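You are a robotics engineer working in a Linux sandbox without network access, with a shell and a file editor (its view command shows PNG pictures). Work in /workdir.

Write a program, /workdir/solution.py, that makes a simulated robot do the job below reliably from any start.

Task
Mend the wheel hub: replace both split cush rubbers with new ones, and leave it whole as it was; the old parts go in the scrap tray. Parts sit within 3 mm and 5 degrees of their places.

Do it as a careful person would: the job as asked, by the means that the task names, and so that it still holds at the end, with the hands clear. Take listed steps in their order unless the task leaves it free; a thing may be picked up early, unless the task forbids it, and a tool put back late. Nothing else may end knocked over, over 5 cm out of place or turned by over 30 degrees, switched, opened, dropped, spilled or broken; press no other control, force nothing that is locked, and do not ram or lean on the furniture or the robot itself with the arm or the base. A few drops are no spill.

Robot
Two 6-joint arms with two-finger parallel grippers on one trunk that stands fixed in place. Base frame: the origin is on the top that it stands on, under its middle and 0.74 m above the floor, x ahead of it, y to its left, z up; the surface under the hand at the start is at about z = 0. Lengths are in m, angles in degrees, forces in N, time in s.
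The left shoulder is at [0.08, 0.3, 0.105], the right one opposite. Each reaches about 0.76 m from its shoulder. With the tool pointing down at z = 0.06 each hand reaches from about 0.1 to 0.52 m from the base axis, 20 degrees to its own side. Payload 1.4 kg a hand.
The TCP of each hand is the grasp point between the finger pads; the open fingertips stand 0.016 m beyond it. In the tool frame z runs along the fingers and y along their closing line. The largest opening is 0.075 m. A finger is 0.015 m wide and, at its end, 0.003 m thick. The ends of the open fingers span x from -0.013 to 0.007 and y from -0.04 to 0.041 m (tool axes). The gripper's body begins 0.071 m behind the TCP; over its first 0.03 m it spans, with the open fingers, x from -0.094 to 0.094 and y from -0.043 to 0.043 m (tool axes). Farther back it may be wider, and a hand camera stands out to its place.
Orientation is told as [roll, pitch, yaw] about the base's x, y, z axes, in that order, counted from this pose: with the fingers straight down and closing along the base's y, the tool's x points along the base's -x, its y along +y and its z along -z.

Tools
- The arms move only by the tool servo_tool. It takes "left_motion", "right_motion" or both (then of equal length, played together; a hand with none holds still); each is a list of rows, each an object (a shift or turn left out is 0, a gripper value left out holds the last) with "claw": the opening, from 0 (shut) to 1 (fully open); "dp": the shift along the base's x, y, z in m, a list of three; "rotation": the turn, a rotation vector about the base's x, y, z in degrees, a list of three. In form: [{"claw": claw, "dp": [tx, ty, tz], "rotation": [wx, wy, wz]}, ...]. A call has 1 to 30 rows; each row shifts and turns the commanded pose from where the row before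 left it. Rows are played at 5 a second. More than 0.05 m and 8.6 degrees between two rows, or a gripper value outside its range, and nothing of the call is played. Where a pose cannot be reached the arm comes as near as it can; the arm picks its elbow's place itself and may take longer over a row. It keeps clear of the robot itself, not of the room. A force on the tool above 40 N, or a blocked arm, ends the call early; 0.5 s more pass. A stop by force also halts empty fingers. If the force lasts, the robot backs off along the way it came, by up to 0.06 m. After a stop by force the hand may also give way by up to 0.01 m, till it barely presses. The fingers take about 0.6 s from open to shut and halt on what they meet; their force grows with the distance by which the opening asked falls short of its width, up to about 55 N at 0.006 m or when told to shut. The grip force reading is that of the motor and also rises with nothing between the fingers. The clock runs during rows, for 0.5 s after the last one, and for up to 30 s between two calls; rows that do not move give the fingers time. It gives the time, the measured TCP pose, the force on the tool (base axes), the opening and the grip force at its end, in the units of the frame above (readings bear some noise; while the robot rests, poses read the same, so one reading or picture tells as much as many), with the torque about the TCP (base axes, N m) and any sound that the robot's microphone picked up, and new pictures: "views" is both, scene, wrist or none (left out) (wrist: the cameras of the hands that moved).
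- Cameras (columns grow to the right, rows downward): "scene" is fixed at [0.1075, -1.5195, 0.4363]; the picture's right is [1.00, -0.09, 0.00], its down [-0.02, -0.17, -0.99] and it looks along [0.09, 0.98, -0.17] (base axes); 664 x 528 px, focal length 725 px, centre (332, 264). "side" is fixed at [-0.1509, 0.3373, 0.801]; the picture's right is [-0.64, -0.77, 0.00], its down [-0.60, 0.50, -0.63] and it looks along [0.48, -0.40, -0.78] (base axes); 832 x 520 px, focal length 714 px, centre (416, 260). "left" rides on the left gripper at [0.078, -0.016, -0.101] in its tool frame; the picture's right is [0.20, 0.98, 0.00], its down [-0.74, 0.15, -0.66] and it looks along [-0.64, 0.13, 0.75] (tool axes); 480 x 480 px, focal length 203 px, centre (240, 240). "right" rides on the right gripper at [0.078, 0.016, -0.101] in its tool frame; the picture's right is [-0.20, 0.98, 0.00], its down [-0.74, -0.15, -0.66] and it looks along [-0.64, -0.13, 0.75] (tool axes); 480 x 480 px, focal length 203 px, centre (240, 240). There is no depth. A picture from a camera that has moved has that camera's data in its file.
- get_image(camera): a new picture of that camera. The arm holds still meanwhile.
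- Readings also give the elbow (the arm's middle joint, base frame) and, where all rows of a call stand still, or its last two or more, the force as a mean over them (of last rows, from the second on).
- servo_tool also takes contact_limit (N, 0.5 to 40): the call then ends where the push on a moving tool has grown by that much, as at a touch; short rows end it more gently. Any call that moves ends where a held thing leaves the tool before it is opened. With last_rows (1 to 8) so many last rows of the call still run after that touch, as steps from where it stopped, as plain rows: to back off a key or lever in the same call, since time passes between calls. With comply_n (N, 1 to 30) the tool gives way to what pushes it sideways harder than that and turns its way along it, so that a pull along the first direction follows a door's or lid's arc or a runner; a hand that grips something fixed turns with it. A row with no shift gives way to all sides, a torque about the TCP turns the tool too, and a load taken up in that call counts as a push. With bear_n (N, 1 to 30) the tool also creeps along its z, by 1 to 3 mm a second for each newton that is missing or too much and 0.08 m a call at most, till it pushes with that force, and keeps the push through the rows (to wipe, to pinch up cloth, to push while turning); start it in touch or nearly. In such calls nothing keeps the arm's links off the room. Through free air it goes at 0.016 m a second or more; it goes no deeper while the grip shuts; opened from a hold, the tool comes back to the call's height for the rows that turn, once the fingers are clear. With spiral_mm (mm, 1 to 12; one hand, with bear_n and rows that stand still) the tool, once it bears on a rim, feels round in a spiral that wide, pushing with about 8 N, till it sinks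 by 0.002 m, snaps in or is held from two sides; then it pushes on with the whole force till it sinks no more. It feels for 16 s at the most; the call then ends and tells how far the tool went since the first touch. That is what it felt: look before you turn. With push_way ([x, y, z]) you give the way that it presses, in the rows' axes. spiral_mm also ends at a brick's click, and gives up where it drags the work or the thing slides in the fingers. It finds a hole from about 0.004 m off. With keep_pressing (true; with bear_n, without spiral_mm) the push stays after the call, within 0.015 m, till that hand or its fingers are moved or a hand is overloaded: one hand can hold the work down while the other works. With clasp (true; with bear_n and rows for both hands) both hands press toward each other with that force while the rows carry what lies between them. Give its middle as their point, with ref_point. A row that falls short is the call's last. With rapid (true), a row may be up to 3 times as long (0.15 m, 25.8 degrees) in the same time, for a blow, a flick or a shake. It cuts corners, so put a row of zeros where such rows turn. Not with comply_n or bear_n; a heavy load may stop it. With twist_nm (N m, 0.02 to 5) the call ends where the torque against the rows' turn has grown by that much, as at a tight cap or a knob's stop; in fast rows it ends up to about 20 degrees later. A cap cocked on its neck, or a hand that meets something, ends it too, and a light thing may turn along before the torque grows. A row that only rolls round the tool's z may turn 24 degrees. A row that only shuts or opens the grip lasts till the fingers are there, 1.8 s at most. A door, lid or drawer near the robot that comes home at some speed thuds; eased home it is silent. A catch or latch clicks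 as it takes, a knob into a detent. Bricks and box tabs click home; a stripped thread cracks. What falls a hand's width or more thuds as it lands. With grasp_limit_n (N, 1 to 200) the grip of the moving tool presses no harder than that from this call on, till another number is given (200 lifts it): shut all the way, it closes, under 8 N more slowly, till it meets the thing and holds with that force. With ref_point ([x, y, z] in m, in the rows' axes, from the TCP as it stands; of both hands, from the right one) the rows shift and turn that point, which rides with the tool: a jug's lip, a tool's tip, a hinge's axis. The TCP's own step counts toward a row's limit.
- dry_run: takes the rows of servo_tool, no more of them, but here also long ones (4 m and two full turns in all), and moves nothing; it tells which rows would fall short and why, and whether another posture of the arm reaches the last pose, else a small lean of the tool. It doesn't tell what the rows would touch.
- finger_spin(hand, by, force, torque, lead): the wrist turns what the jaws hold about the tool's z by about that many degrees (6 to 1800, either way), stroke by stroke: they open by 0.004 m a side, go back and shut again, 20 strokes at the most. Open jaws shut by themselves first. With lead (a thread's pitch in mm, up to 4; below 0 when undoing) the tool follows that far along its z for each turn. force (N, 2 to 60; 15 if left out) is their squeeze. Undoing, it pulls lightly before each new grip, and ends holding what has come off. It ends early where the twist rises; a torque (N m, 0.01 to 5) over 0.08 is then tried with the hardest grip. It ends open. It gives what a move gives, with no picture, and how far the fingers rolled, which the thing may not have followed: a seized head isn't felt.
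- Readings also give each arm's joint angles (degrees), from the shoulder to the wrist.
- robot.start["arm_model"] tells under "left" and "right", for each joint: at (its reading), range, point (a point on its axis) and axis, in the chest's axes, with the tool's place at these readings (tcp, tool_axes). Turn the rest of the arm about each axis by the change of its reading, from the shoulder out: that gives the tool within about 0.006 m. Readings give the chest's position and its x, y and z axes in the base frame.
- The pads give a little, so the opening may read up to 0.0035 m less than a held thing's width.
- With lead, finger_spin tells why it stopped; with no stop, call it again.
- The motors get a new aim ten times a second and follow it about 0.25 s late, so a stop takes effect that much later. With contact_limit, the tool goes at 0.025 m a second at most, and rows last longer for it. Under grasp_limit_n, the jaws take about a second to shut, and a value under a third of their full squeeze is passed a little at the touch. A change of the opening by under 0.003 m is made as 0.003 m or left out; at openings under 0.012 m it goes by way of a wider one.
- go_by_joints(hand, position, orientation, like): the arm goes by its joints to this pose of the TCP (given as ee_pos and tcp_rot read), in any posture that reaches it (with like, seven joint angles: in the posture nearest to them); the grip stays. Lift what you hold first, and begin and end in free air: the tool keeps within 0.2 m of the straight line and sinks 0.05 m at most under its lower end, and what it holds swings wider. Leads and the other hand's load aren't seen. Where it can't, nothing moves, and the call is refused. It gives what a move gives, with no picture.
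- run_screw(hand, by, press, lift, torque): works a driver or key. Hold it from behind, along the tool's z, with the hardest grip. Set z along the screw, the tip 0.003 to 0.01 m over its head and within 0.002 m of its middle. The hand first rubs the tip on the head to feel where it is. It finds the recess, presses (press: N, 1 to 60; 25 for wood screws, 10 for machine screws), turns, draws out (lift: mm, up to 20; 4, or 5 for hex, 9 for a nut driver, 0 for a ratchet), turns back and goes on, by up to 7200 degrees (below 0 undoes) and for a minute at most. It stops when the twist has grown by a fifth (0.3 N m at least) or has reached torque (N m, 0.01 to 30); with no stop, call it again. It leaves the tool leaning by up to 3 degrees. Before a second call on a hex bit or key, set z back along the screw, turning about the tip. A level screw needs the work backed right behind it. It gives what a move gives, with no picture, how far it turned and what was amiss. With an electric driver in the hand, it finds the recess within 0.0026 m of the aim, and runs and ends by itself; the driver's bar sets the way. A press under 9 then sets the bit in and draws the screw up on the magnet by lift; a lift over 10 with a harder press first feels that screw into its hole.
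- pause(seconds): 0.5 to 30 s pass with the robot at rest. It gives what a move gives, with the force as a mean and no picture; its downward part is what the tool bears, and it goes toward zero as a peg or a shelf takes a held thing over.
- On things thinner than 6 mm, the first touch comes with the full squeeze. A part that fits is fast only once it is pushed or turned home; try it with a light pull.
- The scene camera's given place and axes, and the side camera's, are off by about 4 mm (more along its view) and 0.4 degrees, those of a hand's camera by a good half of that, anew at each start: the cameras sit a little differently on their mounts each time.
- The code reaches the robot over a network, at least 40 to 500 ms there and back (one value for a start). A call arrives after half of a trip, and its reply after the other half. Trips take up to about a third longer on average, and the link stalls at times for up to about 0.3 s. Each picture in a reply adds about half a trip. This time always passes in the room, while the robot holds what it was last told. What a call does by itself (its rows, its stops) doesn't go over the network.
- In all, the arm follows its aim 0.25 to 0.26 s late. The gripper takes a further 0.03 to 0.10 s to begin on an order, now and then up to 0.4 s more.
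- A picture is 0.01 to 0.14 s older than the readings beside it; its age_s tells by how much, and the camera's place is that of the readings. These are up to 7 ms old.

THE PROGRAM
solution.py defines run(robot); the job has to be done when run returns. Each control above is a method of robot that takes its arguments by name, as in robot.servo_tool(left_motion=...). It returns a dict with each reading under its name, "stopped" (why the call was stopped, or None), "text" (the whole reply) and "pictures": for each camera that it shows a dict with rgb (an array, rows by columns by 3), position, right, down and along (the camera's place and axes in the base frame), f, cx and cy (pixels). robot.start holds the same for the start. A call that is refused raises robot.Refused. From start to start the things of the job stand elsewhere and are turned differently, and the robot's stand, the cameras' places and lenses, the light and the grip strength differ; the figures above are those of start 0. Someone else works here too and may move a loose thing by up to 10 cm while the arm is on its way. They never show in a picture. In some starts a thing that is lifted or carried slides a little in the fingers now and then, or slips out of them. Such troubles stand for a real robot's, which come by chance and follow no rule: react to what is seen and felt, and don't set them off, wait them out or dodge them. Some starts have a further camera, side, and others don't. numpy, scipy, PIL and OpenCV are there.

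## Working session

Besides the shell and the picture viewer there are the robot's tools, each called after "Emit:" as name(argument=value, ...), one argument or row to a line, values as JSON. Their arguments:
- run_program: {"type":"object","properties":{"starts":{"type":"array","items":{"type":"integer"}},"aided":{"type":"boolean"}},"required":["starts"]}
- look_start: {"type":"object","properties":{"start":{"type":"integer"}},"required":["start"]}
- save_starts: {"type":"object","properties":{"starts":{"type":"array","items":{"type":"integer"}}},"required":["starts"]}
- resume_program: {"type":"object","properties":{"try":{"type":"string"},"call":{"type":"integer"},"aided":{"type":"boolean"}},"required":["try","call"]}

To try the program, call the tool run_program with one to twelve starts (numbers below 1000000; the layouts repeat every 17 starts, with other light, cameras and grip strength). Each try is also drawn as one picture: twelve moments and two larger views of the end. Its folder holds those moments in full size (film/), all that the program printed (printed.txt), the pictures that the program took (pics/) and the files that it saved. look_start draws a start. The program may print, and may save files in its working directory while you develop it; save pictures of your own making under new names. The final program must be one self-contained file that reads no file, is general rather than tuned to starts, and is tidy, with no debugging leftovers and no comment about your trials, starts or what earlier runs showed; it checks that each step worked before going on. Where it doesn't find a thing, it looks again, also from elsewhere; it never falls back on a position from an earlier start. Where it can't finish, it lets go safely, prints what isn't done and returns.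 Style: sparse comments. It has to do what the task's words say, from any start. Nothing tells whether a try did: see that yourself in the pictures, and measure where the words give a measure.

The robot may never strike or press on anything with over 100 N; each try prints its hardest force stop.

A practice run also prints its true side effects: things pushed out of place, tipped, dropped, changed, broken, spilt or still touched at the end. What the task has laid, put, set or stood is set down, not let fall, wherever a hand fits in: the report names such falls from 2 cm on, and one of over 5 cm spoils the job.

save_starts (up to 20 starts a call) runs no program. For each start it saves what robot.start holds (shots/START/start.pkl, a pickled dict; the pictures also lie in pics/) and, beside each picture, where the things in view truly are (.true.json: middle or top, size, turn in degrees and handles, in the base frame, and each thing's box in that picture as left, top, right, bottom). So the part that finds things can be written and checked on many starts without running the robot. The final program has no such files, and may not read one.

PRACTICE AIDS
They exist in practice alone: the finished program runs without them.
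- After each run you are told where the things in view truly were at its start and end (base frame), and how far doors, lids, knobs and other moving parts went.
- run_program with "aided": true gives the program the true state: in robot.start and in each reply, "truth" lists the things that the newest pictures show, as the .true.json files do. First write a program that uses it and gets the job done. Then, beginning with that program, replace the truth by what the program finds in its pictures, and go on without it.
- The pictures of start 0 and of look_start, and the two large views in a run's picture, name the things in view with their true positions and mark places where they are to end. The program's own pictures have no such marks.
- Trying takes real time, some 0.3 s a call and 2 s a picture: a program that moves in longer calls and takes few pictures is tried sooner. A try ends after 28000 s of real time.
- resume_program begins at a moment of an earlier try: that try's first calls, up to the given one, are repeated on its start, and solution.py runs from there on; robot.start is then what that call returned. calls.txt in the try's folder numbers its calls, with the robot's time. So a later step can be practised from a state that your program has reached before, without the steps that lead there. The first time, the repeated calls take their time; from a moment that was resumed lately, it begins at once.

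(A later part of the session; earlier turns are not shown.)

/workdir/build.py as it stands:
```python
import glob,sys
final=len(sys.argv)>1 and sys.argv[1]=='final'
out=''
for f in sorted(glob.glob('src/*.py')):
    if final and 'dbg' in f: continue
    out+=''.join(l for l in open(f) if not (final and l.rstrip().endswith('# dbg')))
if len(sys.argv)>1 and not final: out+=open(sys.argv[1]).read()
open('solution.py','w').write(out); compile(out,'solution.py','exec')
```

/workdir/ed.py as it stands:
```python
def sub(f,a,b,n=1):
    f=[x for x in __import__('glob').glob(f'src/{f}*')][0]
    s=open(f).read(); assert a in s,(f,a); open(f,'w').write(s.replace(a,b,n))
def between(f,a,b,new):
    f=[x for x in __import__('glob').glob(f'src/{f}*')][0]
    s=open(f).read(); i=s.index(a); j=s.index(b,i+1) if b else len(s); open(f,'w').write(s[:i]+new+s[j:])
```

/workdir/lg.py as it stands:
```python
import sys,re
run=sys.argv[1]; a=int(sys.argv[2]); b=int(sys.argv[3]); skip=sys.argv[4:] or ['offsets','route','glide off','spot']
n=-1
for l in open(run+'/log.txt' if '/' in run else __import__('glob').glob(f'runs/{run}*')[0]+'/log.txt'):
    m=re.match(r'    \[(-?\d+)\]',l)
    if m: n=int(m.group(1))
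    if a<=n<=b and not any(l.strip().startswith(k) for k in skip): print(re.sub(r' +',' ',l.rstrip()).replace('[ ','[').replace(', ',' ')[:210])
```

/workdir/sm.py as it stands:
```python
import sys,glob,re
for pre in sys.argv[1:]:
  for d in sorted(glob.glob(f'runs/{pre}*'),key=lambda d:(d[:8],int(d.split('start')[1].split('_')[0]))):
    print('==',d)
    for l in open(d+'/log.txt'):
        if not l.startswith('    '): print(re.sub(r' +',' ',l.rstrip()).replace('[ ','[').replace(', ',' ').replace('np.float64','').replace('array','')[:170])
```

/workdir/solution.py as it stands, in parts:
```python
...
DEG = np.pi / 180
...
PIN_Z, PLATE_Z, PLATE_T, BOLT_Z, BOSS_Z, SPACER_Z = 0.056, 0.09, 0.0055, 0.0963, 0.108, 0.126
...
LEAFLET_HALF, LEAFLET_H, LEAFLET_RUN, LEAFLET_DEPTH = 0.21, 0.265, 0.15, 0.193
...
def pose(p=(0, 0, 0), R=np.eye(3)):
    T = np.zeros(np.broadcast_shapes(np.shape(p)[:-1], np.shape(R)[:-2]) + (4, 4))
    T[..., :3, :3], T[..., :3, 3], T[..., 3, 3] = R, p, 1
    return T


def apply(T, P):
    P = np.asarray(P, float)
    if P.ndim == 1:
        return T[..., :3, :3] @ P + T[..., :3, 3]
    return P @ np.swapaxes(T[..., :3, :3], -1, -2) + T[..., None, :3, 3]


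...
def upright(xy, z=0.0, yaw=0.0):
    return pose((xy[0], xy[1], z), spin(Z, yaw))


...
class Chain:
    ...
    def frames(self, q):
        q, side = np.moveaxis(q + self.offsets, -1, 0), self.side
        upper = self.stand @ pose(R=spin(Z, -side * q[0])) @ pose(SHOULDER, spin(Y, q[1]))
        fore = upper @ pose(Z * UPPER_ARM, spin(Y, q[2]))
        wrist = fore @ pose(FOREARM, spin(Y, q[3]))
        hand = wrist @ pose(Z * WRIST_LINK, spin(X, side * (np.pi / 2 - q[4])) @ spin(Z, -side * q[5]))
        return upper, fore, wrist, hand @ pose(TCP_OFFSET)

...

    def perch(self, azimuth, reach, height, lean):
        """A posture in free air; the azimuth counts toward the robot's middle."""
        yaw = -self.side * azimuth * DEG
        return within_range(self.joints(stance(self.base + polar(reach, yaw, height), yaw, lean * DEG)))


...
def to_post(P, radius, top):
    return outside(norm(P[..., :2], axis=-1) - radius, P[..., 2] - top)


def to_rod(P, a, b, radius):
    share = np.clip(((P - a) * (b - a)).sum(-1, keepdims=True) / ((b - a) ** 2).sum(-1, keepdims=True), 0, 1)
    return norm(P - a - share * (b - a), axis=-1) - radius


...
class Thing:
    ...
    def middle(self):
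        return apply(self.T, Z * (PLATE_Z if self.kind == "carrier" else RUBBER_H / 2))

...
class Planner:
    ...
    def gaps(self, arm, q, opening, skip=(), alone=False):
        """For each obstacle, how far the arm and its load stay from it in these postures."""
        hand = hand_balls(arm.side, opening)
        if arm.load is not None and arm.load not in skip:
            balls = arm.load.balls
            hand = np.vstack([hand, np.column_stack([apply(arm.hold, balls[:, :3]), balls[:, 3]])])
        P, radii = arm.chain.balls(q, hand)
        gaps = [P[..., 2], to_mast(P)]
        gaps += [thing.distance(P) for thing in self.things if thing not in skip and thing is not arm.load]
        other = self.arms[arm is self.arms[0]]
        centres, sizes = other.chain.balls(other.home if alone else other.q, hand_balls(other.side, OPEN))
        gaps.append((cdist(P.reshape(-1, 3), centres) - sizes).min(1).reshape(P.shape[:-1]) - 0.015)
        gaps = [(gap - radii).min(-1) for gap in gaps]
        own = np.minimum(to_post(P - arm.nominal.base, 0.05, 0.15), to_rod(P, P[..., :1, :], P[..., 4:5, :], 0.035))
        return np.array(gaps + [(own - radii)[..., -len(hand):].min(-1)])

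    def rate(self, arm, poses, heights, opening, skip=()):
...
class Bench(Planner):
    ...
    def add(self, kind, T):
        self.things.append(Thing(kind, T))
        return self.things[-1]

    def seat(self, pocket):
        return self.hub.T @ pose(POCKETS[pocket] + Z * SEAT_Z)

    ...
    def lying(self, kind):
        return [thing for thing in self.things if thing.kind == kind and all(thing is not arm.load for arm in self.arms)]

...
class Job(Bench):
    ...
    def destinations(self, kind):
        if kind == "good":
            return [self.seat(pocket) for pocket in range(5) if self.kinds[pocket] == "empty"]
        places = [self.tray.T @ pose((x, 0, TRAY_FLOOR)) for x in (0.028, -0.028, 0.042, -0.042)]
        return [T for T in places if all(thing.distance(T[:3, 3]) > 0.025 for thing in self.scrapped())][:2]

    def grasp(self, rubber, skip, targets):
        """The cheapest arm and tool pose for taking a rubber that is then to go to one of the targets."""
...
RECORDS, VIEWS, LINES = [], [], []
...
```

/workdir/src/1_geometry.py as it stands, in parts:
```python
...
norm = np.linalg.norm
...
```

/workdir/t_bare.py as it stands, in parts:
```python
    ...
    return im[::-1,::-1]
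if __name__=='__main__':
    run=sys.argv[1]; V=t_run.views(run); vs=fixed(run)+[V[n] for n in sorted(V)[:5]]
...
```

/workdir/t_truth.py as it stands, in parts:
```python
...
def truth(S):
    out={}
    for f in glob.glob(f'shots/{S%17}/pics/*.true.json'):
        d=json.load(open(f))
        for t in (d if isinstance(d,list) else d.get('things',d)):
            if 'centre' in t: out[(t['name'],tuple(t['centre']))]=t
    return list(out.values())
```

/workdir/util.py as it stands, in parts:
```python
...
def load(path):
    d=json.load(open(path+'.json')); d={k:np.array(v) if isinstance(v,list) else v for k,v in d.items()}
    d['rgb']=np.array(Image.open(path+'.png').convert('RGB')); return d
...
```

```bash
cd /workdir && python3 lg.py 022_start46 94 135 | head -150
```

```text
 [94] t 239.0 left [0.0896 0.1213 0.0838] [-2.7 0.7 -47.9] F [0.4 0.2 -0.4] w 0.0 39.4
 SLIDE 94 cush rubber [-16. -35.9 47.2] tilt 90 0 w 0.0
 TRUTH cush ru [0.082 0.084 0.015] -152.0 90
! 94 the fingers do not hold the good rubber
 [95] t 240.5 left [0.0893 0.1217 0.0836] [-2.7 0.7 -48.0] F [1.3 -1.8 0.8] w 0.0416 0.1
 [96] t 242.4 left [0.09 0.1212 0.1338] [-2.8 0.6 -47.9] F [-0.1 1.8 -0.2] w 0.0416 0.0
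 [97] t 244.9 left [0.3027 -0.0473 0.1605] [-3.8 -20.2 -47.9] F [-1.5 2.3 -1.8] w 0.0745 0.0
 hub [314.8 -51. 62.3] rot [0. -0.2 0.3] 0.97
 pockets ['good' 'empty' 'good' 'good' 'good'] ['good' 'empty' 'good' 'good' 'good']
 [98] t 248.6 left [0.3102 0.2187 0.1254] [-2.7 -18.2 21.9] F [2.5 -1.2 1.0] w 0.0745 0.1
 [99] t 251.9 left [0.2272 0.1526 0.2195] [-4.0 -25.8 -37.3] F [1.5 0.6 1.7] w 0.0745 0.0
 [100] t 254.4 left [0.26 0.2988 0.2112] [0.1 -25.1 -0.2] F [0.7 1.0 0.2] w 0.0745 0.1
 [101] t 258.2 right [0.2255 -0.1599 0.2198] [0.6 -24.8 44.0] F [-0.8 -0.6 -0.5] w 0.0751 0.0
 [102] t 262.3 right [0.2234 -0.4145 0.2101] [0.0 -24.8 -35.1] F [1.2 0.4 1.6] w 0.0751 0.0
 [103] t 265.1 left [0.1773 0.1737 0.1791] [-2.8 -5.3 -43.0] F [0.6 -0.4 0.6] w 0.0745 0.1
 [104] t 268.1 left [0.2578 0.2994 0.2107] [-0.4 -24.9 0.0] F [0.0 0.2 1.1] w 0.0745 0.0
 [105] t 272.1 right [0.1787 -0.1809 0.1807] [2.0 -4.7 48.8] F [-0.6 -0.4 -0.7] w 0.0751 0.1
 grasp good rubber right 1.06 lean 8 [83. 26. 91. 62. 96. 80.]
 [106] t 275.2 right [0.0783 0.077 0.128] [-0.4 -5.6 3.5] F [-1.9 -6.7 -3.4] w 0.0421 0.0
 rubber [84.4 86.8 17.9] rot [-89.3 53.6 89.4] [0.34 0.46 0.39 0.39 0.34 0.16 1.0 1.0 1.0 0.32]
! 106 the good rubber is not where it was thought to be
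 grasp good rubber right 2.05 lean 38 [79. 9. 122. 18. 65. -36.]
 [107] t 281.6 right [0.0882 0.0776 0.1192] [-1.0 -39.0 122.3] F [0.0 0.6 1.0] w 0.0421 0.0
 rubber [85. 90.1 19.2] rot [-89.4 53.7 89.4] [0.59 0.18 0.46 0.48 0.23 0.23 0.86 0.86 0.86 0.29]
 [108] t 283.8 right [0.0876 0.0824 0.0517] [-1.1 -38.9 122.6] F [-1.2 0.2 1.5] w 0.0421 0.0
 rubber [83.9 89.8 18.6] rot [-89.9 53.1 89.9] [0.39 0.34 0.32 0.54 0.57 0.55 0.73 0.73 0.71 0.39]
 [109] t 285.6 right [0.0872 0.0818 0.0292] [-0.3 -39.0 122.8] F [0.7 1.1 -0.3] w 0.0421 0.1
 [110] t 286.6 right [0.0869 0.0819 0.0291] [-0.7 -39.3 123.4] F [-0.4 2.0 -0.6] w 0.0421 0.1
 [111] t 287.6 right [0.0869 0.0824 0.0312] [-1.2 -39.4 123.7] F [-0.2 1.2 0.4] w 0.0421 0.2
 [112] t 289.0 right [0.087 0.0822 0.0317] [-1.1 -39.1 123.6] F [-0.8 -1.9 -0.1] w 0.024 58.0
 TRUTH cush ru [0.083 0.085 0.015] -151.0 90
 [113] t 289.8 right [0.0871 0.0822 0.0318] [-1.1 -39.1 123.6] F [-0.4 -1.4 -0.4] w 0.024 58.4
 held 0.6 [-0.9 0.8 -0. ]
 hold [12.1 -0. 3.2] rot [53. -31.6 -108.3] world [90.7 77.5 18.7] rot [-79.1 -42.9 0.6]
 [114] t 291.9 right [0.0872 0.0826 0.09] [-1.0 -39.1 123.7] F [0.7 0.3 -1.9] w 0.024 57.3
 TRUTH cush ru [0.082 0.086 0.073] -151.0 90
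 held 0.87 [-0.1 -0. 0.6]
 hold [12.1 -0. 3.2] rot [53. -31.6 -108.3] world [90.6 78.3 76.9] rot [-79.1 -42.9 0.8]
 insert 1 0.43 52
 [115] t 297.2 right [0.3216 -0.0033 0.1171] [3.5 35.2 154.8] F [-0.6 1.2 1.7] w 0.0238 57.9
 SLIDE 115 cush rubber [-3.3 2.5 -0.7] tilt 15 166 w 0.0238
 TRUTH cush ru [0.324 -0.007 0.11] -114.0 15
 held 0.68 [0.1 -0.1 -1.3]
 hold [12.1 -0. 3.2] rot [53. -31.6 -108.3] world [330.9 -8.2 125. ] rot [-119.5 -115.2 5.3]
 hub [313.4 -50.9 63.8] rot [0. 0.4 0.2] 0.97
 [116] t 299.2 right [0.3211 -0.0051 0.0918] [6.5 49.1 156.9] F [-0.1 0.5 0.3] w 0.0238 58.4
 SLIDE 116 cush rubber [-1.5 2. 1. ] tilt 1 179 w 0.0238
 TRUTH cush ru [0.327 -0.01 0.087] -114.0 1
 hub [311.2 -49.4 64.3] rot [-0.2 0.5 0.4] 0.99
 [117] t 300.6 right [0.3183 -0.0019 0.0882] [6.3 49.2 156.7] F [0.5 -3.6 -0.6] w 0.0238 58.3
 SLIDE 117 cush rubber [-1. 2.3 0.5] tilt 1 180 w 0.0238
 TRUTH cush ru [0.324 -0.007 0.084] -114.0 1
 hub [311.6 -49.3 64.5] rot [-0.4 0.5 0.5] 0.98
 line 117 [-0.2 -0.2 21.7] true z 22 tilt 1
 [118] t 306.3 right [0.3193 -0.0013 0.0779] [6.1 50.4 156.7] F [-0.2 5.5 2.6] w 0.0238 58.1
 SLIDE 118 cush rubber [-2.8 1.6 -0.3] tilt 1 179 w 0.0238
 TRUTH cush ru [0.324 -0.005 0.073] -113.0 1; cush ru [0.273 -0.024 0.062] -91.0 1; cush ru [0.273 -0.077 0.062] -146.0 1
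 hub [312.7 -50.5 64.2] rot [-0.3 0.6 0.4] 0.91
 entry 118 [-0.7 -1.8 11.8] true z 11 tilt 1 [-0.2 5.5 2.6]
 [119] t 307.2 right [0.3193 -0.0014 0.0779] [6.1 50.4 156.7] F [-0.8 4.9 2.6] w 0.0238 58.5
 SLIDE 119 cush rubber [-2. 1.5 -0.9] tilt 1 179 w 0.0238
 TRUTH cush ru [0.324 -0.005 0.074] -113.0 1
 hub [312.8 -50.5 64.2] rot [-0.4 0.6 0.4] 0.91
 [120] t 309.8 right [0.3207 0.0002 0.0781] [6.0 51.5 157.4] F [-2.5 7.0 7.3] w 0.0238 58.1
 SLIDE 120 cush rubber [-1.9 1.4 -1.8] tilt 2 178 w 0.0238
 TRUTH cush ru [0.325 -0.003 0.075] -112.0 2; cush ru [0.273 -0.024 0.062] -92.0 2
 hub [312.8 -51.2 63.6] rot [-0.4 0.6 0.4] 0.93
 push 120 13.0 [-2.5 7. 7.3] true z 13 tilt 2
 [121] t 312.3 right [0.3222 0.0015 0.0783] [6.1 53.0 157.8] F [-2.2 6.9 9.6] w 0.0238 57.9
 SLIDE 121 cush rubber [-1.1 1.5 -1.6] tilt 3 177 w 0.0238
 TRUTH cush ru [0.327 -0.002 0.076] -112.0 3; cush ru [0.325 -0.094 0.062] -90.0 0
 hub [312.2 -51.4 62.3] rot [-0.3 0.8 0.3] 0.91
 push 121 14.7 [-2.2 6.9 9.6] true z 14 tilt 3
 [122] t 314.8 right [0.3227 0.0014 0.0781] [7.1 53.6 159.2] F [-4.5 8.2 13.2] w 0.0238 57.8
 SLIDE 122 cush rubber [-0.6 1.7 -2.6] tilt 4 176 w 0.0238
 TRUTH cush ru [0.327 -0.002 0.077] -111.0 4
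 hub [312.2 -51.3 61.7] rot [-0.1 0.9 0.1] 0.91
 push 122 15.2 [-4.5 8.2 13.2] true z 15 tilt 4
 [123] t 317.4 right [0.3234 0.0011 0.0783] [8.3 54.7 160.7] F [-5.8 8.4 14.6] w 0.0238 57.7
 SLIDE 123 cush rubber [-0.1 1.3 -2.9] tilt 5 175 w 0.0238
 TRUTH cush ru [0.328 -0.002 0.078] -111.0 5
 hub [312.1 -51.5 61. ] rot [-0.1 0.9 0.1] 0.9
 push 123 16.4 [-5.8 8.4 14.6] true z 16 tilt 5
 [124] t 319.9 right [0.3241 0.0009 0.0781] [9.4 55.2 161.9] F [-5.5 8.1 18.1] w 0.0238 57.9
 SLIDE 124 cush rubber [0.9 1.1 -3.3] tilt 6 174 w 0.0238
 TRUTH cush ru [0.329 -0.002 0.079] -110.0 6
 hub [312. -51.4 60.4] rot [-0. 1. -0.1] 0.91
 push 124 16.9 [-5.5 8.1 18.1] true z 17 tilt 6
 [125] t 322.4 right [0.3248 0.0004 0.079] [10.4 56.3 163.1] F [-6.5 8.3 19.8] w 0.0238 57.7
 SLIDE 125 cush rubber [0.9 0.5 -3.2] tilt 7 173 w 0.0238
 TRUTH cush ru [0.33 -0.002 0.08] -110.0 7
 hub [312. -51.9 60. ] rot [-0.1 1.1 -0.1] 0.92
 push 125 18.5 [-6.5 8.3 19.8] true z 18 tilt 7
 [126] t 324.9 right [0.3251 0.0003 0.0791] [10.6 57.1 163.6] F [-6.6 6.0 21.2] w 0.0238 58.0
 SLIDE 126 cush rubber [1.4 0.6 -3.8] tilt 8 172 w 0.0238
 TRUTH cush ru [0.33 -0.002 0.081] -109.0 8
 hub [311.7 -51.9 59.7] rot [-0.2 1.1 -0. ] 0.92
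 push 126 19.2 [-6.6 6. 21.2] true z 19 tilt 8
 [127] t 327.5 right [0.3256 -0.0002 0.0782] [11.7 57.2 164.8] F [-6.6 8.1 22.1] w 0.0238 58.0
 SLIDE 127 cush rubber [2. -0.9 -4.4] tilt 8 172 w 0.0238
 TRUTH cush ru [0.331 -0.001 0.081] -109.0 8
 hub [311.4 -52.9 59.1] rot [-0.2 1.1 -0.1] 0.91
 push 127 19.0 [-6.6 8.1 22.1] true z 19 tilt 8
 [128] t 330.0 right [0.3261 -0.0001 0.079] [12.4 58.0 165.6] F [-7.5 7.4 22.8] w 0.0238 57.7
 SLIDE 128 cush rubber [1.9 -0.5 -4.7] tilt 9 171 w 0.0238
 TRUTH cush ru [0.331 -0.001 0.082] -109.0 9
 hub [311.6 -53.2 58.9] rot [-0.3 1.3 -0.3] 0.91
 push 128 20.3 [-7.5 7.4 22.8] true z 20 tilt 9
 [129] t 332.6 right [0.3264 0.0003 0.0793] [13.1 58.7 166.6] F [-7.8 7.5 23.8] w 0.0238 57.7
 SLIDE 129 cush rubber [2.8 -0.4 -4.2] tilt 10 170 w 0.0238
 TRUTH cush ru [0.332 -0.001 0.083] -108.0 10
 hub [311.7 -53.3 58.9] rot [-0.3 1.2 -0.2] 0.92
 push 129 20.7 [-7.8 7.5 23.8] true z 21 tilt 10
 [130] t 335.1 right [0.3269 0.0005 0.0788] [13.1 58.5 166.8] F [-7.7 8.1 26.7] w 0.0238 57.8
 SLIDE 130 cush rubber [2.9 -0.9 -5.2] tilt 10 170 w 0.0238
 TRUTH cush ru [0.332 0.0 0.083] -108.0 10; wheel h [0.31 -0.051 0.033] -90.0 0
 hub [311.6 -53.6 58.3] rot [-0.3 1.4 -0.3] 0.91
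 push 130 20.9 [-7.7 8.1 26.7] true z 21 tilt 10
 [131] t 337.7 right [0.3274 0.0006 0.0791] [13.6 58.9 167.3] F [-7.4 6.6 27.1] w 0.0238 58.1
 SLIDE 131 cush rubber [2.8 -1. -4.6] tilt 10 170 w 0.0238
 TRUTH cush ru [0.333 0.0 0.083] -108.0 10; cush ru [0.273 -0.078 0.062] -146.0 1
 hub [311.3 -53.6 58.2] rot [-0.4 1.4 -0.4] 0.9
 push 131 21.5 [-7.4 6.6 27.1] true z 21 tilt 10
 [132] t 338.7 right [0.3275 0.0009 0.079] [13.6 59.0 167.3] F [-7.6 7.5 27.0] w 0.0238 58.2
 SLIDE 132 cush rubber [2.9 -0.7 -4.6] tilt 10 170 w 0.0238
 hub [311.4 -53.7 58.2] rot [-0.4 1.4 -0.4] 0.89
 [133] t 344.5 right [0.3185 -0.0017 0.0783] [6.4 49.7 156.6] F [-0.7 -6.2 -0.2] w 0.0238 57.3
 SLIDE 133 cush rubber [-2. 2.6 1.1] tilt 1 180 w 0.0238
 TRUTH cush ru [0.324 -0.007 0.073] -113.0 1; cush ru [0.274 -0.024 0.062] -92.0 2
 [134] t 346.0 right [0.3188 -0.0023 0.1027] [6.8 49.7 156.9] F [0.2 -2.2 -0.6] w 0.0238 57.7
 SLIDE 134 cush rubber [-2.6 2.2 1.1] tilt 0 180 w 0.0238
 TRUTH cush ru [0.324 -0.007 0.097] -113.0 0
! 134 the rubber does not go into its pocket
 insert 1 0.43 52
 [135] t 347.8 right [0.3178 -0.0068 0.1108] [3.7 35.4 154.9] F [-1.1 -1.5 -2.3] w 0.0238 58.1
 SLIDE 135 cush rubber [-3.5 1.7 0.1] tilt 15 166 w 0.0238
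 TRUTH cush ru [0.321 -0.01 0.103] -113.0 15
 held 0.74 [0.1 -0.1 -0.4]
 hold [12.1 -0. 3.2] rot [53. -31.6 -108.3] world [327.1 -11.6 118.8] rot [-119.7 -115.3 5.4]
 hub [313.4 -51.4 64.2] rot [0.1 0.4 0.7] 0.96
```

```bash
cd /workdir && grep -h "^  insert" runs/01[89]_*/log.txt runs/02[012]_*/log.txt | awk '{print $4}' | sort -n | uniq -c; grep -h "^  grasp" runs/01[89]_*/log.txt runs/02[012]_*/log.txt | awk '{print $2,$7}' | sort | uniq -c; grep -h "take carrier" runs/02[012]_*/log.txt | head -70 | cut -c1-100 | awk '{print $3}' | sort | uniq -c; grep -c "set aside" runs/02[012]_*/log.txt | grep -v ":0"; python3 sm.py 022_start46 | grep -v "SLIDE\|push\|line\|entry" | tail -70
```

```text
     56 0
      2 1
     14 8
     15 52
     70 good 0
      1 good 38
     15 good 8
     42 split 0
     11 split 16
     36 split 8
     12 left
     45 right
runs/021_start37/log.txt:1
! 50 a pocket does not show what it should hold
 pockets ['good' 'empty' 'good' 'split' 'good'] ['good' 'empty' 'good' None 'good']
 grasp split rubber left 1.97 lean 8 [60. 38. 63. 71. 87. 2.]
 pull 6.3 [-2.7 4.9 -2.9]
 pull 12.8 [1.5 -2.6 1.1]
 pull 19.5 [3.1 -5.3 1.9]
 in tray [(([0.286 0.216]) (0.8)) (([0.342 0.224]) (0.79))] [0.339 0.2223 0.015 ]
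 grasp good rubber right 0.26 lean 0 [65. 36. 77. 67. 88. 51.]
 insert 3 0.13 0
 seat error 0.1
 grasp good rubber left 0.74 lean 0 [73. -9. 134. 54. 87. 25.]
! inject 94 good ['glide' 'pick' 'step' 'work'] 2
! 94 the fingers do not hold the good rubber
 pockets ['good' 'empty' 'good' 'good' 'good'] ['good' 'empty' 'good' 'good' 'good']
 grasp good rubber right 1.06 lean 8 [83. 26. 91. 62. 96. 80.]
! 106 the good rubber is not where it was thought to be
 grasp good rubber right 2.05 lean 38 [79. 9. 122. 18. 65. -36.]
 insert 1 0.43 52
! 134 the rubber does not go into its pocket
 insert 1 0.43 52
! 155 the rubber does not go into its pocket
 insert 1 0.46 52
! 159 the hub is not in sight
 pockets ['good' None 'good' 'good' 'good'] [None None None None None]
 pockets ['good' 'empty' 'good' 'good' 'good'] ['good' None 'good' 'good' 'good']
 insert 1 0.43 52
! 185 the rubber does not go into its pocket
 insert 1 0.44 52
! 205 the rubber does not go into its pocket
 insert 1 0.45 52
! 225 the rubber does not go into its pocket
 insert 1 0.6 52
! 229 the hub is not in sight
 slid 0.85 [0.1 -0.1 -2.6]
 pockets ['good' 'empty' 'good' 'good' 'good'] [None None None None None]
 insert 1 0.45 52
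 slid 0.91 [0. -0.1 -2.2]
! 258 the rubber does not go into its pocket
 insert 1 0.47 52
! 278 the rubber does not go into its pocket
 insert 1 0.47 52
! 298 the rubber does not go into its pocket
 insert 1 0.51 52
! 305 the hub is not in sight
 pockets ['good' 'good' 'empty' 'good' 'good'] [None None None None None]
 insert 2 0.4 52
! 321 the rubber does not go into its pocket
 insert 2 0.37 52
! 328 the rubber does not go into its pocket
 insert 2 0.48 52
! 349 the rubber does not go into its pocket
 insert 2 0.42 52
 slid 0.67 [-0. 0. -2.3]
 seat error -0.8
 pockets ['good' 'good' None 'good' 'good'] ['good' 'good' 'good' 'good' 'good']
 seat errors [(-0.4) (0.3) (6.3) (-0.1) (1.2)]
 take carrier right [2.73 1.01] [15. -16. 134. 56. 92. 23.]
 lift [-1. -1.3 -8.1]
 mount 0 20.0 [3.1 3.2 8.9]
 mount 0.002 18.7 [-1.9 -1.1 1.7]
 mount 0.004 18.7 [-1.1 0.7 1.7]
! 393 the pins do not go home in the rubbers
 park [186. -116. -56.] rot [-0. 0. 18.9] 0.63
 down -0.7 [2.4 0. 11.7]
 pockets ['good' 'good' 'good' 'good' 'good'] ['good' 'good' 'good' 'good' 'good']
 seat errors [(-0.1) (0.3) (5.3) (1.5) (0.1)]
 take carrier right [2.22 0.97] [54. -7. 126. 53. 87. -5.]
 lift [1.2 0.2 -7.9]
 mount 0 18.0 [4.9 2. 5.8]
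 carrier [0.4 -0.6 90.8] rot [-0.4 0.4 -0.1]
```

```bash
cd /workdir && ls runs | awk -F_ '{r[$1]=r[$1]" "$2} END{for(k in r) print k r[k]}' | sort | sed 's/start//g'; grep -l "do not hold" runs/*/log.txt; grep -h "seat error" runs/02[01]_*/log.txt | sed 's/np.float64//g' | tr -d '()[],' | awk '{for(i=3;i<=NF;i++) print int($i+($i>0?0.5:-0.5))}' | sort -n | uniq -c
```

```text
002 0
003 0
004 0
005 1 14 16 2 8 9
006 14 8
007 0
008 0
009 0
010 0
011 0
012 0 1
013 2 3 4 5
014 10 11 6 7 8 9
015 3 8
016 8
017 11 3 5 8
018 3 8
019 12 13 14 15 16 17 19 21
020 17 21 22 23 24 25 26 27 28 31
021 23 24 32 33 34 35 36 37 38 39 40 41
022 42 43 44 45 46 47 48 49
023 48
runs/014_start7/log.txt
runs/019_start17/log.txt
runs/019_start21/log.txt
runs/022_start42/log.txt
runs/022_start43/log.txt
runs/022_start44/log.txt
runs/022_start46/log.txt
runs/022_start47/log.txt
runs/022_start49/log.txt
      6 -1
    100 0
     34 1
      1 2
```

```bash
cd /workdir && for r in 014_start7 019_start17 019_start21; do echo "== $r"; n=$(grep -m1 "do not hold" runs/$r/log.txt | awk '{print $2}'); echo $n; python3 lg.py $r $((n-4)) $((n+3)) offsets route spot "glide off" share | cut -c1-260; done; for r in 020_start17 020_start21; do echo "== $r"; grep "^!\|SLIDE" runs/$r/log.txt; done; cat runs/019_start17/calls.txt | head -20 | cut -c1-250
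```

```text
== 014_start7
98
 [94] t 188.3 right [0.2319 -0.2427 0.0535] [-0.3 -6.1 -18.7] F [0.4 -0.1 0.1] w 0.0598 0.2
 [95] t 189.3 right [0.2313 -0.2442 0.0535] [-0.5 -5.8 -18.4] F [-0.8 0.6 0.4] w 0.0598 0.1
 [96] t 190.4 right [0.2312 -0.2445 0.0534] [-0.6 -5.8 -18.3] F [0.0 1.2 -0.5] w 0.0476 52.0
 [97] t 192.8 right [0.2318 -0.2437 0.0884] [-0.5 -5.8 -18.1] F [1.7 0.3 -1.0] w 0.0163 0.0 stopped in row 8 (right hand): the held thing left the tool; the commanded pose is now the measured one
 note 97 stopped in row 8 (right hand): the held thing left the tool; the commanded pose is now the measured one None
 TRUTH sprocke [0.228 -0.256 0.026] -146.0 0; axle sp [0.227 -0.257 0.056] -146.0 0
 [98] t 194.3 right [0.2319 -0.2437 0.0883] [-0.6 -5.8 -18.2] F [0.3 -0.5 -0.4] w 0.0 35.1 stopped in row 8 (right hand): the held thing left the tool; the commanded pose is now the measured one
 note 98 stopped in row 8 (right hand): the held thing left the tool; the commanded pose is now the measured one None
! 98 the fingers do not hold the carrier
 [99] t 195.7 right [0.2319 -0.2438 0.0882] [-0.6 -5.8 -18.2] F [0.1 0.2 0.0] w 0.0595 0.0
 [100] t 197.4 right [0.2319 -0.2432 0.1384] [-0.5 -5.9 -18.0] F [-0.3 -0.1 -1.1] w 0.0595 0.0
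 [101] t 199.6 right [0.2227 -0.4143 0.2099] [0.1 -24.9 -35.3] F [1.4 0.3 0.8] w 0.0595 0.0
== 019_start17
16
 [12] t 29.7 right [0.3091 -0.0094 0.1101] [0.7 -14.1 39.1] F [0.3 0.2 1.1] w 0.0475 54.8
 [13] t 31.9 right [0.3075 -0.0126 0.1418] [0.5 -12.9 39.2] F [-2.1 -2.4 -8.0] w 0.0475 55.3
 TRUTH sprocke [0.307 -0.004 0.113] -90.0 1; axle sp [0.308 -0.003 0.143] -90.0 1
 lift [-2.1 -2.4 -8. ]
 [14] t 32.8 right [0.3079 -0.0093 0.1462] [0.7 -13.6 39.2] F [-1.2 -1.8 -8.2] w 0.0475 55.4
 TRUTH sprocke [0.309 -0.001 0.117] -90.0 1; axle sp [0.31 -0.001 0.147] -90.0 1
 carrier [311.8 1.4 126.3] rot [-0. 0.4 0.7] 0.85
 hold [24.8 0.2 106. ] rot [50.9 -156.6 -7. ] world [311.3 1.3 36.3] rot [-0. 0.4 0.7]
 park [250. -196. -56.] rot [0. -0. -9.] 0.64
 [15] t 36.1 right [0.2472 -0.1998 0.108] [1.0 -15.7 29.2] F [0.2 0.4 2.0] w 0.0 26.6 stopped in row 12 (right hand): the held thing left the tool; the commanded pose is now the measured one
 note 15 stopped in row 12 (right hand): the held thing left the tool; the commanded pose is now the measured one None
 SLIDE 15 sprocket carrier [25.6 -18.5 49.3] tilt 0 1 w 0.0
 TRUTH cush ru [0.356 0.0 0.062] -90.0 0; cush ru [0.324 -0.044 0.062] -90.0 0; sprocke [0.253 -0.214 0.026] -99.0 0; axle sp [0.305 -0.26 0.047] 20.0 90; split c [0.324 0.044 0.062] -90.0 0
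 [16] t 37.7 right [0.2472 -0.1999 0.108] [1.0 -15.7 29.2] F [0.2 1.6 0.3] w 0.0 26.7 stopped in row 12 (right hand): the held thing left the tool; the commanded pose is now the measured one
 note 16 stopped in row 12 (right hand): the held thing left the tool; the commanded pose is now the measured one None
 SLIDE 16 sprocket carrier [25.6 -18.4 49.3] tilt 0 1 w 0.0
 TRUTH axle sp [0.396 -0.313 0.013] 111.0 90
! 16 the fingers do not hold the carrier
 [17] t 39.0 right [0.2472 -0.1998 0.108] [0.9 -15.7 29.3] F [-1.5 0.6 0.8] w 0.0601 0.1
 [18] t 40.8 right [0.2465 -0.1988 0.1572] [1.0 -15.8 29.4] F [-1.0 -1.4 -0.6] w 0.0601 0.0
 [19] t 43.9 right [0.2248 -0.4161 0.2116] [-0.3 -25.2 -35.3] F [0.5 -0.4 1.8] w 0.0601 0.1
== 019_start21
12
 [8] t 26.8 right [0.3075 -0.0534 0.1269] [2.1 -7.6 33.8] F [1.6 2.7 2.0] w 0.0598 0.0
 carrier [313.8 -48.5 90.2] rot [0. -0. 0.3] 0.88
 [9] t 28.8 right [0.3066 -0.0522 0.1106] [1.8 -7.9 34.0] F [2.0 2.7 0.7] w 0.0598 0.1
 [10] t 30.2 right [0.3064 -0.0525 0.1115] [2.1 -8.0 33.9] F [-0.6 0.4 0.5] w 0.0476 51.0
 [11] t 32.4 right [0.3075 -0.0516 0.1359] [2.1 -8.0 33.9] F [-1.8 -0.9 -1.8] w 0.0248 50.9 stopped in row 5 (right hand): the held thing left the tool; the commanded pose is now the measured one
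 note 11 stopped in row 5 (right hand): the held thing left the tool; the commanded pose is now the measured one None
 SLIDE 11 sprocket carrier [8.9 0.9 23.5] tilt 0 0 w 0.0248
 TRUTH axle sp [0.31 -0.05 0.115] -90.0 0
 [12] t 34.2 right [0.3076 -0.0516 0.136] [2.1 -8.0 33.9] F [-1.9 -2.1 -1.0] w 0.0248 51.4 stopped in row 5 (right hand): the held thing left the tool; the commanded pose is now the measured one
 note 12 stopped in row 5 (right hand): the held thing left the tool; the commanded pose is now the measured one None
 SLIDE 12 sprocket carrier [9. 1. 23.6] tilt 0 0 w 0.0248
! 12 the fingers do not hold the carrier
 [13] t 35.6 right [0.3076 -0.0517 0.136] [2.1 -8.0 33.9] F [-0.3 1.2 0.1] w 0.0598 0.0
 [14] t 37.6 right [0.3081 -0.0509 0.1862] [2.1 -8.2 34.0] F [-1.3 -1.8 -1.7] w 0.0598 0.1
 [15] t 41.9 right [0.222 -0.4142 0.2096] [0.0 -24.8 -35.3] F [0.0 -1.0 2.1] w 0.0598 0.2
== 020_start17
== 020_start21
1 3.5 s servo_tool
2 6.9 s servo_tool
3 12.5 s servo_tool
4 14.2 s servo_tool
5 17.1 s servo_tool
6 20.9 s servo_tool
7 23.6 s servo_tool
8 25.1 s servo_tool
9 26.7 s servo_tool
10 27.6 s servo_tool
11 28.6 s servo_tool
12 29.7 s servo_tool
13 31.9 s servo_tool
14 32.8 s servo_tool
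15 36.1 s servo_tool
16 37.7 s pause
17 39.0 s servo_tool
18 40.8 s servo_tool
19 43.9 s servo_tool
20 46.6 s servo_tool
```

```bash
cd /workdir && cat t_truth.py util.py; ls shots | tr '\n' ' '; python3 - <<'E'
import json,glob
f=sorted(glob.glob('shots/14/*true.json')+glob.glob('shots/14/*/*true.json'))
print(f)
print(json.dumps(json.load(open(f[0])))[:3000])
E
```

```text
import glob,json
def truth(S):
    out={}
    for f in glob.glob(f'shots/{S%17}/pics/*.true.json'):
        d=json.load(open(f))
        for t in (d if isinstance(d,list) else d.get('things',d)):
            if 'centre' in t: out[(t['name'],tuple(t['centre']))]=t
    return list(out.values())
import numpy as np, cv2, json, pickle
from PIL import Image
def load(path):
    d=json.load(open(path+'.json')); d={k:np.array(v) if isinstance(v,list) else v for k,v in d.items()}
    d['rgb']=np.array(Image.open(path+'.png').convert('RGB')); return d
def proj(p,P):
    Rm=np.array([p['right'],p['down'],p['along']]); q=(np.asarray(P)-p['position'])@Rm.T
    return np.stack([p['cx']+p['f']*q[...,0]/q[...,2],p['cy']+p['f']*q[...,1]/q[...,2]],-1)
def circ(c,r,z,n=100):
    a=np.linspace(0,2*np.pi,n); return np.stack([c[0]+r*np.cos(a),c[1]+r*np.sin(a),z+0*a],1)
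def show(p,curves,box=None,k=4,gain=1.0):
    im=np.clip(p['rgb']*gain,0,255).astype(np.uint8); x0,y0,x1,y1=box or (0,0,im.shape[1],im.shape[0])
    im=cv2.resize(im[y0:y1,x0:x1],None,fx=k,fy=k,interpolation=cv2.INTER_CUBIC)
    for c in curves:
        uv=(proj(p,c)-[x0,y0])*k-0.5
        for u in uv: cv2.circle(im,(int(round(u[0])),int(round(u[1]))),0,(255,0,255),-1)
    return im
def rect(p,c,z,half=0.1,res=0.00025):
    g=np.arange(-half,half,res); Y,Xx=np.meshgrid(-g,-g)
    uv=proj(p,np.stack([c[0]+Xx,c[1]+Y,z+0*Y],-1)).astype(np.float32)-0.5
    return cv2.remap(p['rgb'],uv[...,0],uv[...,1],cv2.INTER_CUBIC)
def sv(im,name='v/a.png'): Image.fromarray(im).save(name)
0 1 10 11 12 13 14 15 16 2 3 4 5 6 7 8 9 ['shots/14/pics/000_left.true.json', 'shots/14/pics/000_right.true.json', 'shots/14/pics/000_scene.true.json', 'shots/14/pics/000_side.true.json']
{"time_s": 0.0, "things": [{"name": "cush rubber", "centre": [0.285, -0.173, 0.014], "size": [0.03, 0.03, 0.028], "yaw": 21.0, "tilt": 0, "foot_top_z": [0.0, 0.028]}, {"name": "cush rubber", "centre": [-0.027, 0.246, 0.014], "size": [0.03, 0.03, 0.028], "yaw": -148.0, "tilt": 0, "foot_top_z": [0.0, 0.028]}, {"name": "sprocket carrier", "centre": [0.21, -0.05, 0.082], "size": [0.169, 0.169, 0.052], "yaw": -90.0, "tilt": 0, "foot_top_z": [0.056, 0.108]}, {"name": "axle spacer", "centre": [0.21, -0.05, 0.112], "size": [0.026, 0.026, 0.028], "yaw": -90.0, "tilt": 0, "foot_top_z": [0.098, 0.126]}, {"name": "split cush rubber", "centre": [0.173, -0.077, 0.062], "size": [0.03, 0.03, 0.028], "yaw": -90.0, "tilt": 0, "foot_top_z": [0.048, 0.076]}, {"name": "scrap tray", "top": [0.257, 0.143, 0.004], "size": [0.144, 0.104], "yaw": 66.0}, {"name": "cork friction plate", "centre": [0.315, -0.45, 0.016], "size": [0.129, 0.129, 0.003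], "yaw": -12.0, "tilt": 0, "foot_top_z": [0.014, 0.017]}, {"name": "scrap tray", "centre": [0.257, 0.143, 0.015], "size": [0.15, 0.11, 0.03], "yaw": 66.0, "tilt": 0, "foot_top_z": [0.0, 0.03], "box": [12, 0, 145, 66]}, {"name": "ribbed board", "centre": [0.315, -0.53, 0.007], "size": [0.3, 0.068, 0.014], "yaw": -90.0, "tilt": 0, "foot_top_z": [0.0, 0.014]}, {"name": "wheel hub leaflet", "centre": [0.472, 0.021, 0.133], "size": [0.42, 0.193, 0.265], "yaw": -93.0, "tilt": 0, "foot_top_z": [0.0, 0.265], "box": [0, 101, 183, 480]}, {"name": "cork friction plate", "centre": [0.155, -0.45, 0.016], "size": [0.129, 0.129, 0.003], "yaw": -64.0, "tilt": 0, "foot_top_z": [0.014, 0.017]}, {"name": "wheel hub", "centre": [0.21, -0.05, 0.033], "size": [0.152, 0.152, 0.066], "yaw": -90.0, "tilt": 0, "foot_top_z": [0.0, 0.066]}, {"name": "cork friction plate", "centre": [0.315, -0.61, 0.016], "size": [0.129, 0.129, 0.003], "yaw": -38.0, "tilt": 0, "foot_top_z": [0.014, 0.017]}, {"name": "ribbed board", "centre": [0.155, -0.53, 0.007], "size": [0.3, 0.068, 0.014], "yaw": -90.0, "tilt": 0, "foot_top_z": [0.0, 0.014]}, {"name": "cork friction plate", "centre": [0.155, -0.61, 0.016], "size": [0.129, 0.129, 0.003], "yaw": -90.0, "tilt": 0, "foot_top_z": [0.014, 0.017]}]}
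```

```bash
cd /workdir && cat > t_plan.py <<'E'
import pickle,numpy as np, solution as S, t_truth
from solution import *
class R: pass
def job(n):
    r=R(); r.start=pickle.load(open(f'shots/{n}/start.pkl','rb'))
    j=Job(r); th=t_truth.truth(n)
    g=lambda name:[t for t in th if t['name']==name]
    hub=(g('wheel hub') or g('sprocket carrier'))[0]; H=upright(hub['centre'])
    j.hub=j.add('hub',H); j.carrier=j.add('carrier',upright(np.array(hub['centre'][:2])+(-.06,-.2),-PIN_Z))
    t=g('scrap tray')[0]; j.tray=j.add('tray',upright(t['centre'],0,t['yaw']*DEG))
    l=g('wheel hub leaflet')[0]; yaw=(l['yaw']+90)*DEG
    j.leaflet=j.add('leaflet',upright(l['centre'],0,yaw)@pose((-LEAFLET_DEPTH/2,0,0)))
    j.add('wall',pose(Y*(hub['centre'][1]+.51)))
    for t in g('cush rubber'):
        if t['centre'][2]<.02: j.add('good',upright(t['centre']))
    for arm in j.arms: arm.home=arm.chain.perch(0,.2,.21,25); arm.q=arm.home
    j.kinds=['good','empty','good','empty','good']
    return j
if __name__=='__main__':
  for n in range(17):
    j=job(n); S.LINES.clear()
    for r in j.lying('good'):
        try: j.grasp(r,(r,),j.destinations('good'))
        except Retry as e: S.LINES.append(str(e))
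        S.LINES[-1]+=str(r.middle[:2])
    for p in (1,3):
        try: j.grasp(Thing('split',j.seat(p)),(j.hub,),j.destinations('split'))
        except Retry as e: S.LINES.append(str(e))
    print(n,' | '.join(' '.join(l.split()[3:7])+(l[l.rindex('['):] if 'good' in l else '') for l in S.LINES))
E
python3 build.py && python3 t_plan.py
python3 - <<'E'
from ed import *
sub(6,'''        gaps = [(gap - radii).min(-1) for gap in gaps]
        own = np.minimum(to_post(P - arm.nominal.base, 0.05, 0.15), to_rod(P, P[..., :1, :], P[..., 4:5, :], 0.035))
        return np.array(gaps + [(own - radii)[..., -len(hand):].min(-1)])
''','''        return np.array([(gap - radii).min(-1) for gap in gaps] + [arm.nominal.own_gap(q, hand)])
''')
sub(4,'''    def perch(''','''    def own_gap(self, q, hand):
        """How far the hand stays from the arm's own foot and upper arm."""
        upper, fore, _, tool = self.frames(q)
        balls = np.vstack([hand, (-0.076, 0, -0.049, 0.053)])
        P = apply(tool, balls[:, :3])
        gaps = to_post(P - self.base, 0.08, 0.1), to_rod(P, upper[..., None, :3, 3], fore[..., None, :3, 3], 0.04)
        return (np.minimum(*gaps) - balls[:, 3]).min(-1)

    def perch(''')
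E
python3 build.py && python3 t_plan.py
```

```text
0 right 0.6 lean 0[0.188 0.02 ] | left 0.5 lean 0[0.141 0.137] | left 1.3 lean 8 | left 1.3 lean 8
1 left 0.38 lean 0[0.091 0.09 ] | left 0.24 lean 0[0.162 0.176] | left 1.09 lean 0 | left 1.33 lean 8
2 right 0.91 lean 8[ 0.423 -0.063] | right 2.12 lean 0[ 0.203 -0.166] | left 1.38 lean 8 | left 1.9 lean 16
3 right 0.58 lean 0[0.075 0.091] | left 0.49 lean 0[0.189 0.14 ] | left 1.35 lean 0 | left 1.38 lean 8
4 right 0.58 lean 0[ 0.439 -0.122] | right 0.28 lean 0[0.208 0.093] | left 1.41 lean 8 | left 1.94 lean 16
5 right 0.62 lean 8[0.126 0.102] | right 0.24 lean 0[0.118 0.048] | left 1.41 lean 8 | left 1.94 lean 16
6 right 2.7 lean 0[ 0.341 -0.165] | left 0.65 lean 8[0.286 0.109] | left 1.41 lean 8 | left 1.92 lean 16
7 left 0.64 lean 8[0.151 0.147] | left 0.67 lean 8[0.198 0.237] | left 1.41 lean 8 | left 1.94 lean 16
0 right 0.6 lean 0[0.188 0.02 ] | left 0.51 lean 0[0.141 0.137] | left 1.3 lean 8 | left 1.3 lean 8
1 left 0.38 lean 0[0.091 0.09 ] | left 0.26 lean 0[0.162 0.176] | left 1.1 lean 0 | left 1.33 lean 8
2 right 0.91 lean 8[ 0.423 -0.063] | right 2.12 lean 0[ 0.203 -0.166] | left 1.38 lean 8 | left 1.9 lean 16
3 right 0.58 lean 0[0.075 0.091] | left 0.49 lean 0[0.189 0.14 ] | left 1.35 lean 0 | left 1.38 lean 8
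4 right 0.58 lean 0[ 0.439 -0.122] | right 0.28 lean 0[0.208 0.093] | left 1.41 lean 8 | left 1.94 lean 16
5 right 0.62 lean 8[0.126 0.102] | right 0.24 lean 0[0.118 0.048] | left 1.41 lean 8 | left 1.94 lean 16
6 right 2.7 lean 0[ 0.341 -0.165] | left 0.65 lean 8[0.286 0.109] | left 1.44 lean 8 | left 1.96 lean 16
7 left 0.66 lean 8[0.151 0.147] | left 0.8 lean 8[0.198 0.237] | left 1.41 lean 8 | left 1.94 lean 16Traceback (most recent call last):
  File "/workdir/t_plan.py", line 21, in <module>
    j=job(n); S.LINES.clear()
  File "/workdir/t_plan.py", line 10, in job
    t=g('scrap tray')[0]; j.tray=j.add('tray',upright(t['centre'],0,t['yaw']*DEG))
      ~~~~~~~~~~~~~~~^^^
IndexError: list index out of range
Traceback (most recent call last):
  File "/workdir/t_plan.py", line 21, in <module>
    j=job(n); S.LINES.clear()
  File "/workdir/t_plan.py", line 10, in job
    t=g('scrap tray')[0]; j.tray=j.add('tray',upright(t['centre'],0,t['yaw']*DEG))
      ~~~~~~~~~~~~~~~^^^
IndexError: list index out of range
```

```bash
cd /workdir && python3 - <<'E'
s=open('t_plan.py').read()
s=s.replace("    g=lambda name:","""    import glob
    for d in glob.glob('runs/0[12]*'):
        if int(d.split('start')[1].split('_')[0])%17==n and glob.glob(d+'/log.pkl'):
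            for _,rec in pickle.load(open(d+'/log.pkl','rb'))[0][:9]:
                for t in rec.get('truth') or []:
                    if 'centre' in t and all(norm(np.array(t['centre'])-u['centre'])>.012 or t['name']!=u['name'] for u in th): th.append(t)
    g=lambda name:""")
s=s.replace("for n in range(17)","for n in range(8,17)")
open('t_plan.py','w').write(s)
E
python3 t_plan.py
```

```text
8 left 0.6 lean 0[0.007 0.42 ] | left 0.01 lean 0[0.33  0.322] | left 0.85 lean 0 | left 0.85 lean 0
9 left 1.16 lean 0[0.001 0.108] | right 0.51 lean 0[0.135 0.04 ] | left 1.05 lean 0 | left 1.3 lean 0
10 left 0.26 lean 0[0.279 0.274] | left 0.09 lean 0[0.143 0.152] | left 0.91 lean 0 | left 0.91 lean 0
11 left 0.61 lean 8[0.351 0.111] | right 0.05 lean 0[0.137 0.039] | left 1.6 lean 8 | left 2.14 lean 16
12 right 0.31 lean 0[0.095 0.123] | right 0.13 lean 0[0.196 0.077] | left 1.31 lean 8 | left 1.85 lean 16
13 right 0.36 lean 0[0.235 0.083] | right 0.31 lean 0[ 0.183 -0.127] | left 1.41 lean 8 | left 1.94 lean 16
14 right 0.04 lean 0[ 0.285 -0.173] | left 2.97 lean 0[-0.027  0.246] | left 1.2 lean 0 | left 1.35 lean 8
15 left 0.63 lean 0[0.185 0.094] | left 0.28 lean 0[0.199 0.229] | left 1.1 lean 0 | left 1.2 lean 0
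16 right 0.05 lean 0[ 0.137 -0.061] | left 0.65 lean 8[0.251 0.302] | left 1.38 lean 8 | right 1.89 lean 16
```

```bash
cd /workdir && tail -1 runs/022_start46/log.txt | cut -c1-1500; python3 - <<'E'
import glob,re
for f in sorted(glob.glob('runs/02[012]*/log.txt')):
    s=open(f).read()
    m=re.findall(r"  carrier (\[.*)",s)
    m=[l for l in s.split('\n') if l.startswith('  carrier ')]
    print(f[5:16],m[-1][:70] if m else None)
E
```

```text
    END [{'name': 'cush rubber', 'centre': [0.398, -0.048, 0.062], 'size': [0.03, 0.03, 0.028], 'yaw': -5.0, 'tilt': 0, 'foot_top_z': [0.048, 0.076]}, {'name': 'cush rubber', 'centre': [0.352, -0.075, 0.062], 'size': [0.03, 0.03, 0.028], 'yaw': -115.0, 'tilt': 0, 'foot_top_z': [0.048, 0.076]}, {'name': 'cush rubber', 'centre': [0.364, -0.128, 0.062], 'size': [0.03, 0.03, 0.028], 'yaw': -20.0, 'tilt': 1, 'foot_top_z': [0.048, 0.076]}, {'name': 'cush rubber', 'centre': [0.418, -0.132, 0.062], 'size': [0.03, 0.03, 0.028], 'yaw': -60.0, 'tilt': 0, 'foot_top_z': [0.048, 0.076]}, {'name': 'cush rubber', 'centre': [0.439, -0.084, 0.062], 'size': [0.03, 0.03, 0.028], 'yaw': -4.0, 'tilt': 0, 'foot_top_z': [0.048, 0.076]}, {'name': 'sprocket carrier', 'centre': [0.394, -0.093, 0.082], 'size': [0.169, 0.169, 0.052], 'yaw': -77.0, 'tilt': 0, 'foot_top_z': [0.056, 0.108]}, {'name': 'axle spacer', 'centre': [0.394, -0.093, 0.112], 'size': [0.026, 0.026, 0.028], 'yaw': -77.0, 'tilt': 0, 'foot_top_z': [0.098, 0.126]}, {'name': 'split cush rubber', 'centre': [0.284, 0.217, 0.018], 'size': [0.03, 0.03, 0.028], 'yaw': -72.0, 'tilt': 0, 'foot_top_z': [0.004, 0.032]}, {'name': 'split cush rubber', 'centre': [0.338, 0.223, 0.018], 'size': [0.03, 0.03, 0.028], 'yaw': -50.0, 'tilt': 0, 'foot_top_z': [0.004, 0.032]}, {'name': 'scrap tray', 'top': [0.311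, 0.22, 0.004], 'size': [0.144, 0.104], 'yaw': -176.0}, {'name': 'cork friction plate', 'centre': [0.255, -0.45, 0.016], 'size': [0.129, 0.129, 0.003]
020_start17   carrier [-0.6  0.3 91.2] rot [-0.2  0.4 -0.4]
020_start21   carrier [ 0.6 -0.9 91.1] rot [-0.1  0.  -0.1]
020_start22   carrier [-0.6 -0.4 90.8] rot [-0.   0.4 -0.2]
020_start23 None
020_start24   carrier [-0.5  0.1 91.4] rot [-0.2 -0.   0. ]
020_start25   carrier [-0.5  0.4 91.2] rot [0.1 0.3 0.1]
020_start26   carrier [-1.   0.6 91.2] rot [0.2 0.1 0.1]
020_start27   carrier [-1.  -0.4 91.3] rot [-0.2  0.3 -0.3]
020_start28   carrier [-0.1 -0.5 91.3] rot [-0.2  0.2 -0.2]
020_start31   carrier [-0.2 -0.3 91. ] rot [-0.2  0.2 -0.3]
021_start23   carrier [-0.2 -0.  90.9] rot [-0.1  0.1  0.1]
021_start24   carrier [ 0.  -0.3 91.4] rot [ 0.2 -0.1 -0.2]
021_start32   carrier [ 0.   0.9 90.3] rot [0.1 0.2 0.2]
021_start33   carrier [-0.1 -0.4 91.3] rot [ 0.1 -0.1 -0.2]
021_start34   carrier [-1.   0.5 91. ] rot [-0.   0.4 -0.2]
021_start35   carrier [ 0.2 -0.4 91.2] rot [-0.1  0.  -0.1]
021_start36   carrier [-1.1  0.4 91.4] rot [ 0.  -0.  -0.1]
021_start37 None
021_start38   carrier [ 0.3  0.  90.9] rot [-0.   0.3 -0.1]
021_start39   carrier [-0.1 -0.3 91. ] rot [ 0.   0.2 -0.3]
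021_start40   carrier [-0.3 -0.3 91.3] rot [-0.1  0.3 -0.2]
021_start41   carrier [ 0.3 -0.7 91.1] rot [-0.3  0.1  0.1]
022_start42 None
022_start43   carrier [-0.7  0.4 91. ] rot [ 0.1  0.2 -0.2]
022_start44   carrier [-0.7  0.4 90.9] rot [0.1 0.  0.3]
022_start45   carrier [-0.1  0.3 90.7] rot [-0.3  0.3  0.1]
022_start46   carrier [ 0.4 -0.6 90.8] rot [-0.4  0.4 -0.1]
022_start47   carrier [-0.3 -0.5 90.7] rot [0.1 0.4 0. ]
022_start48 None
022_start49   carrier [-0.2  0.3 90.7] rot [-0.3  0.1 -0.2]
```

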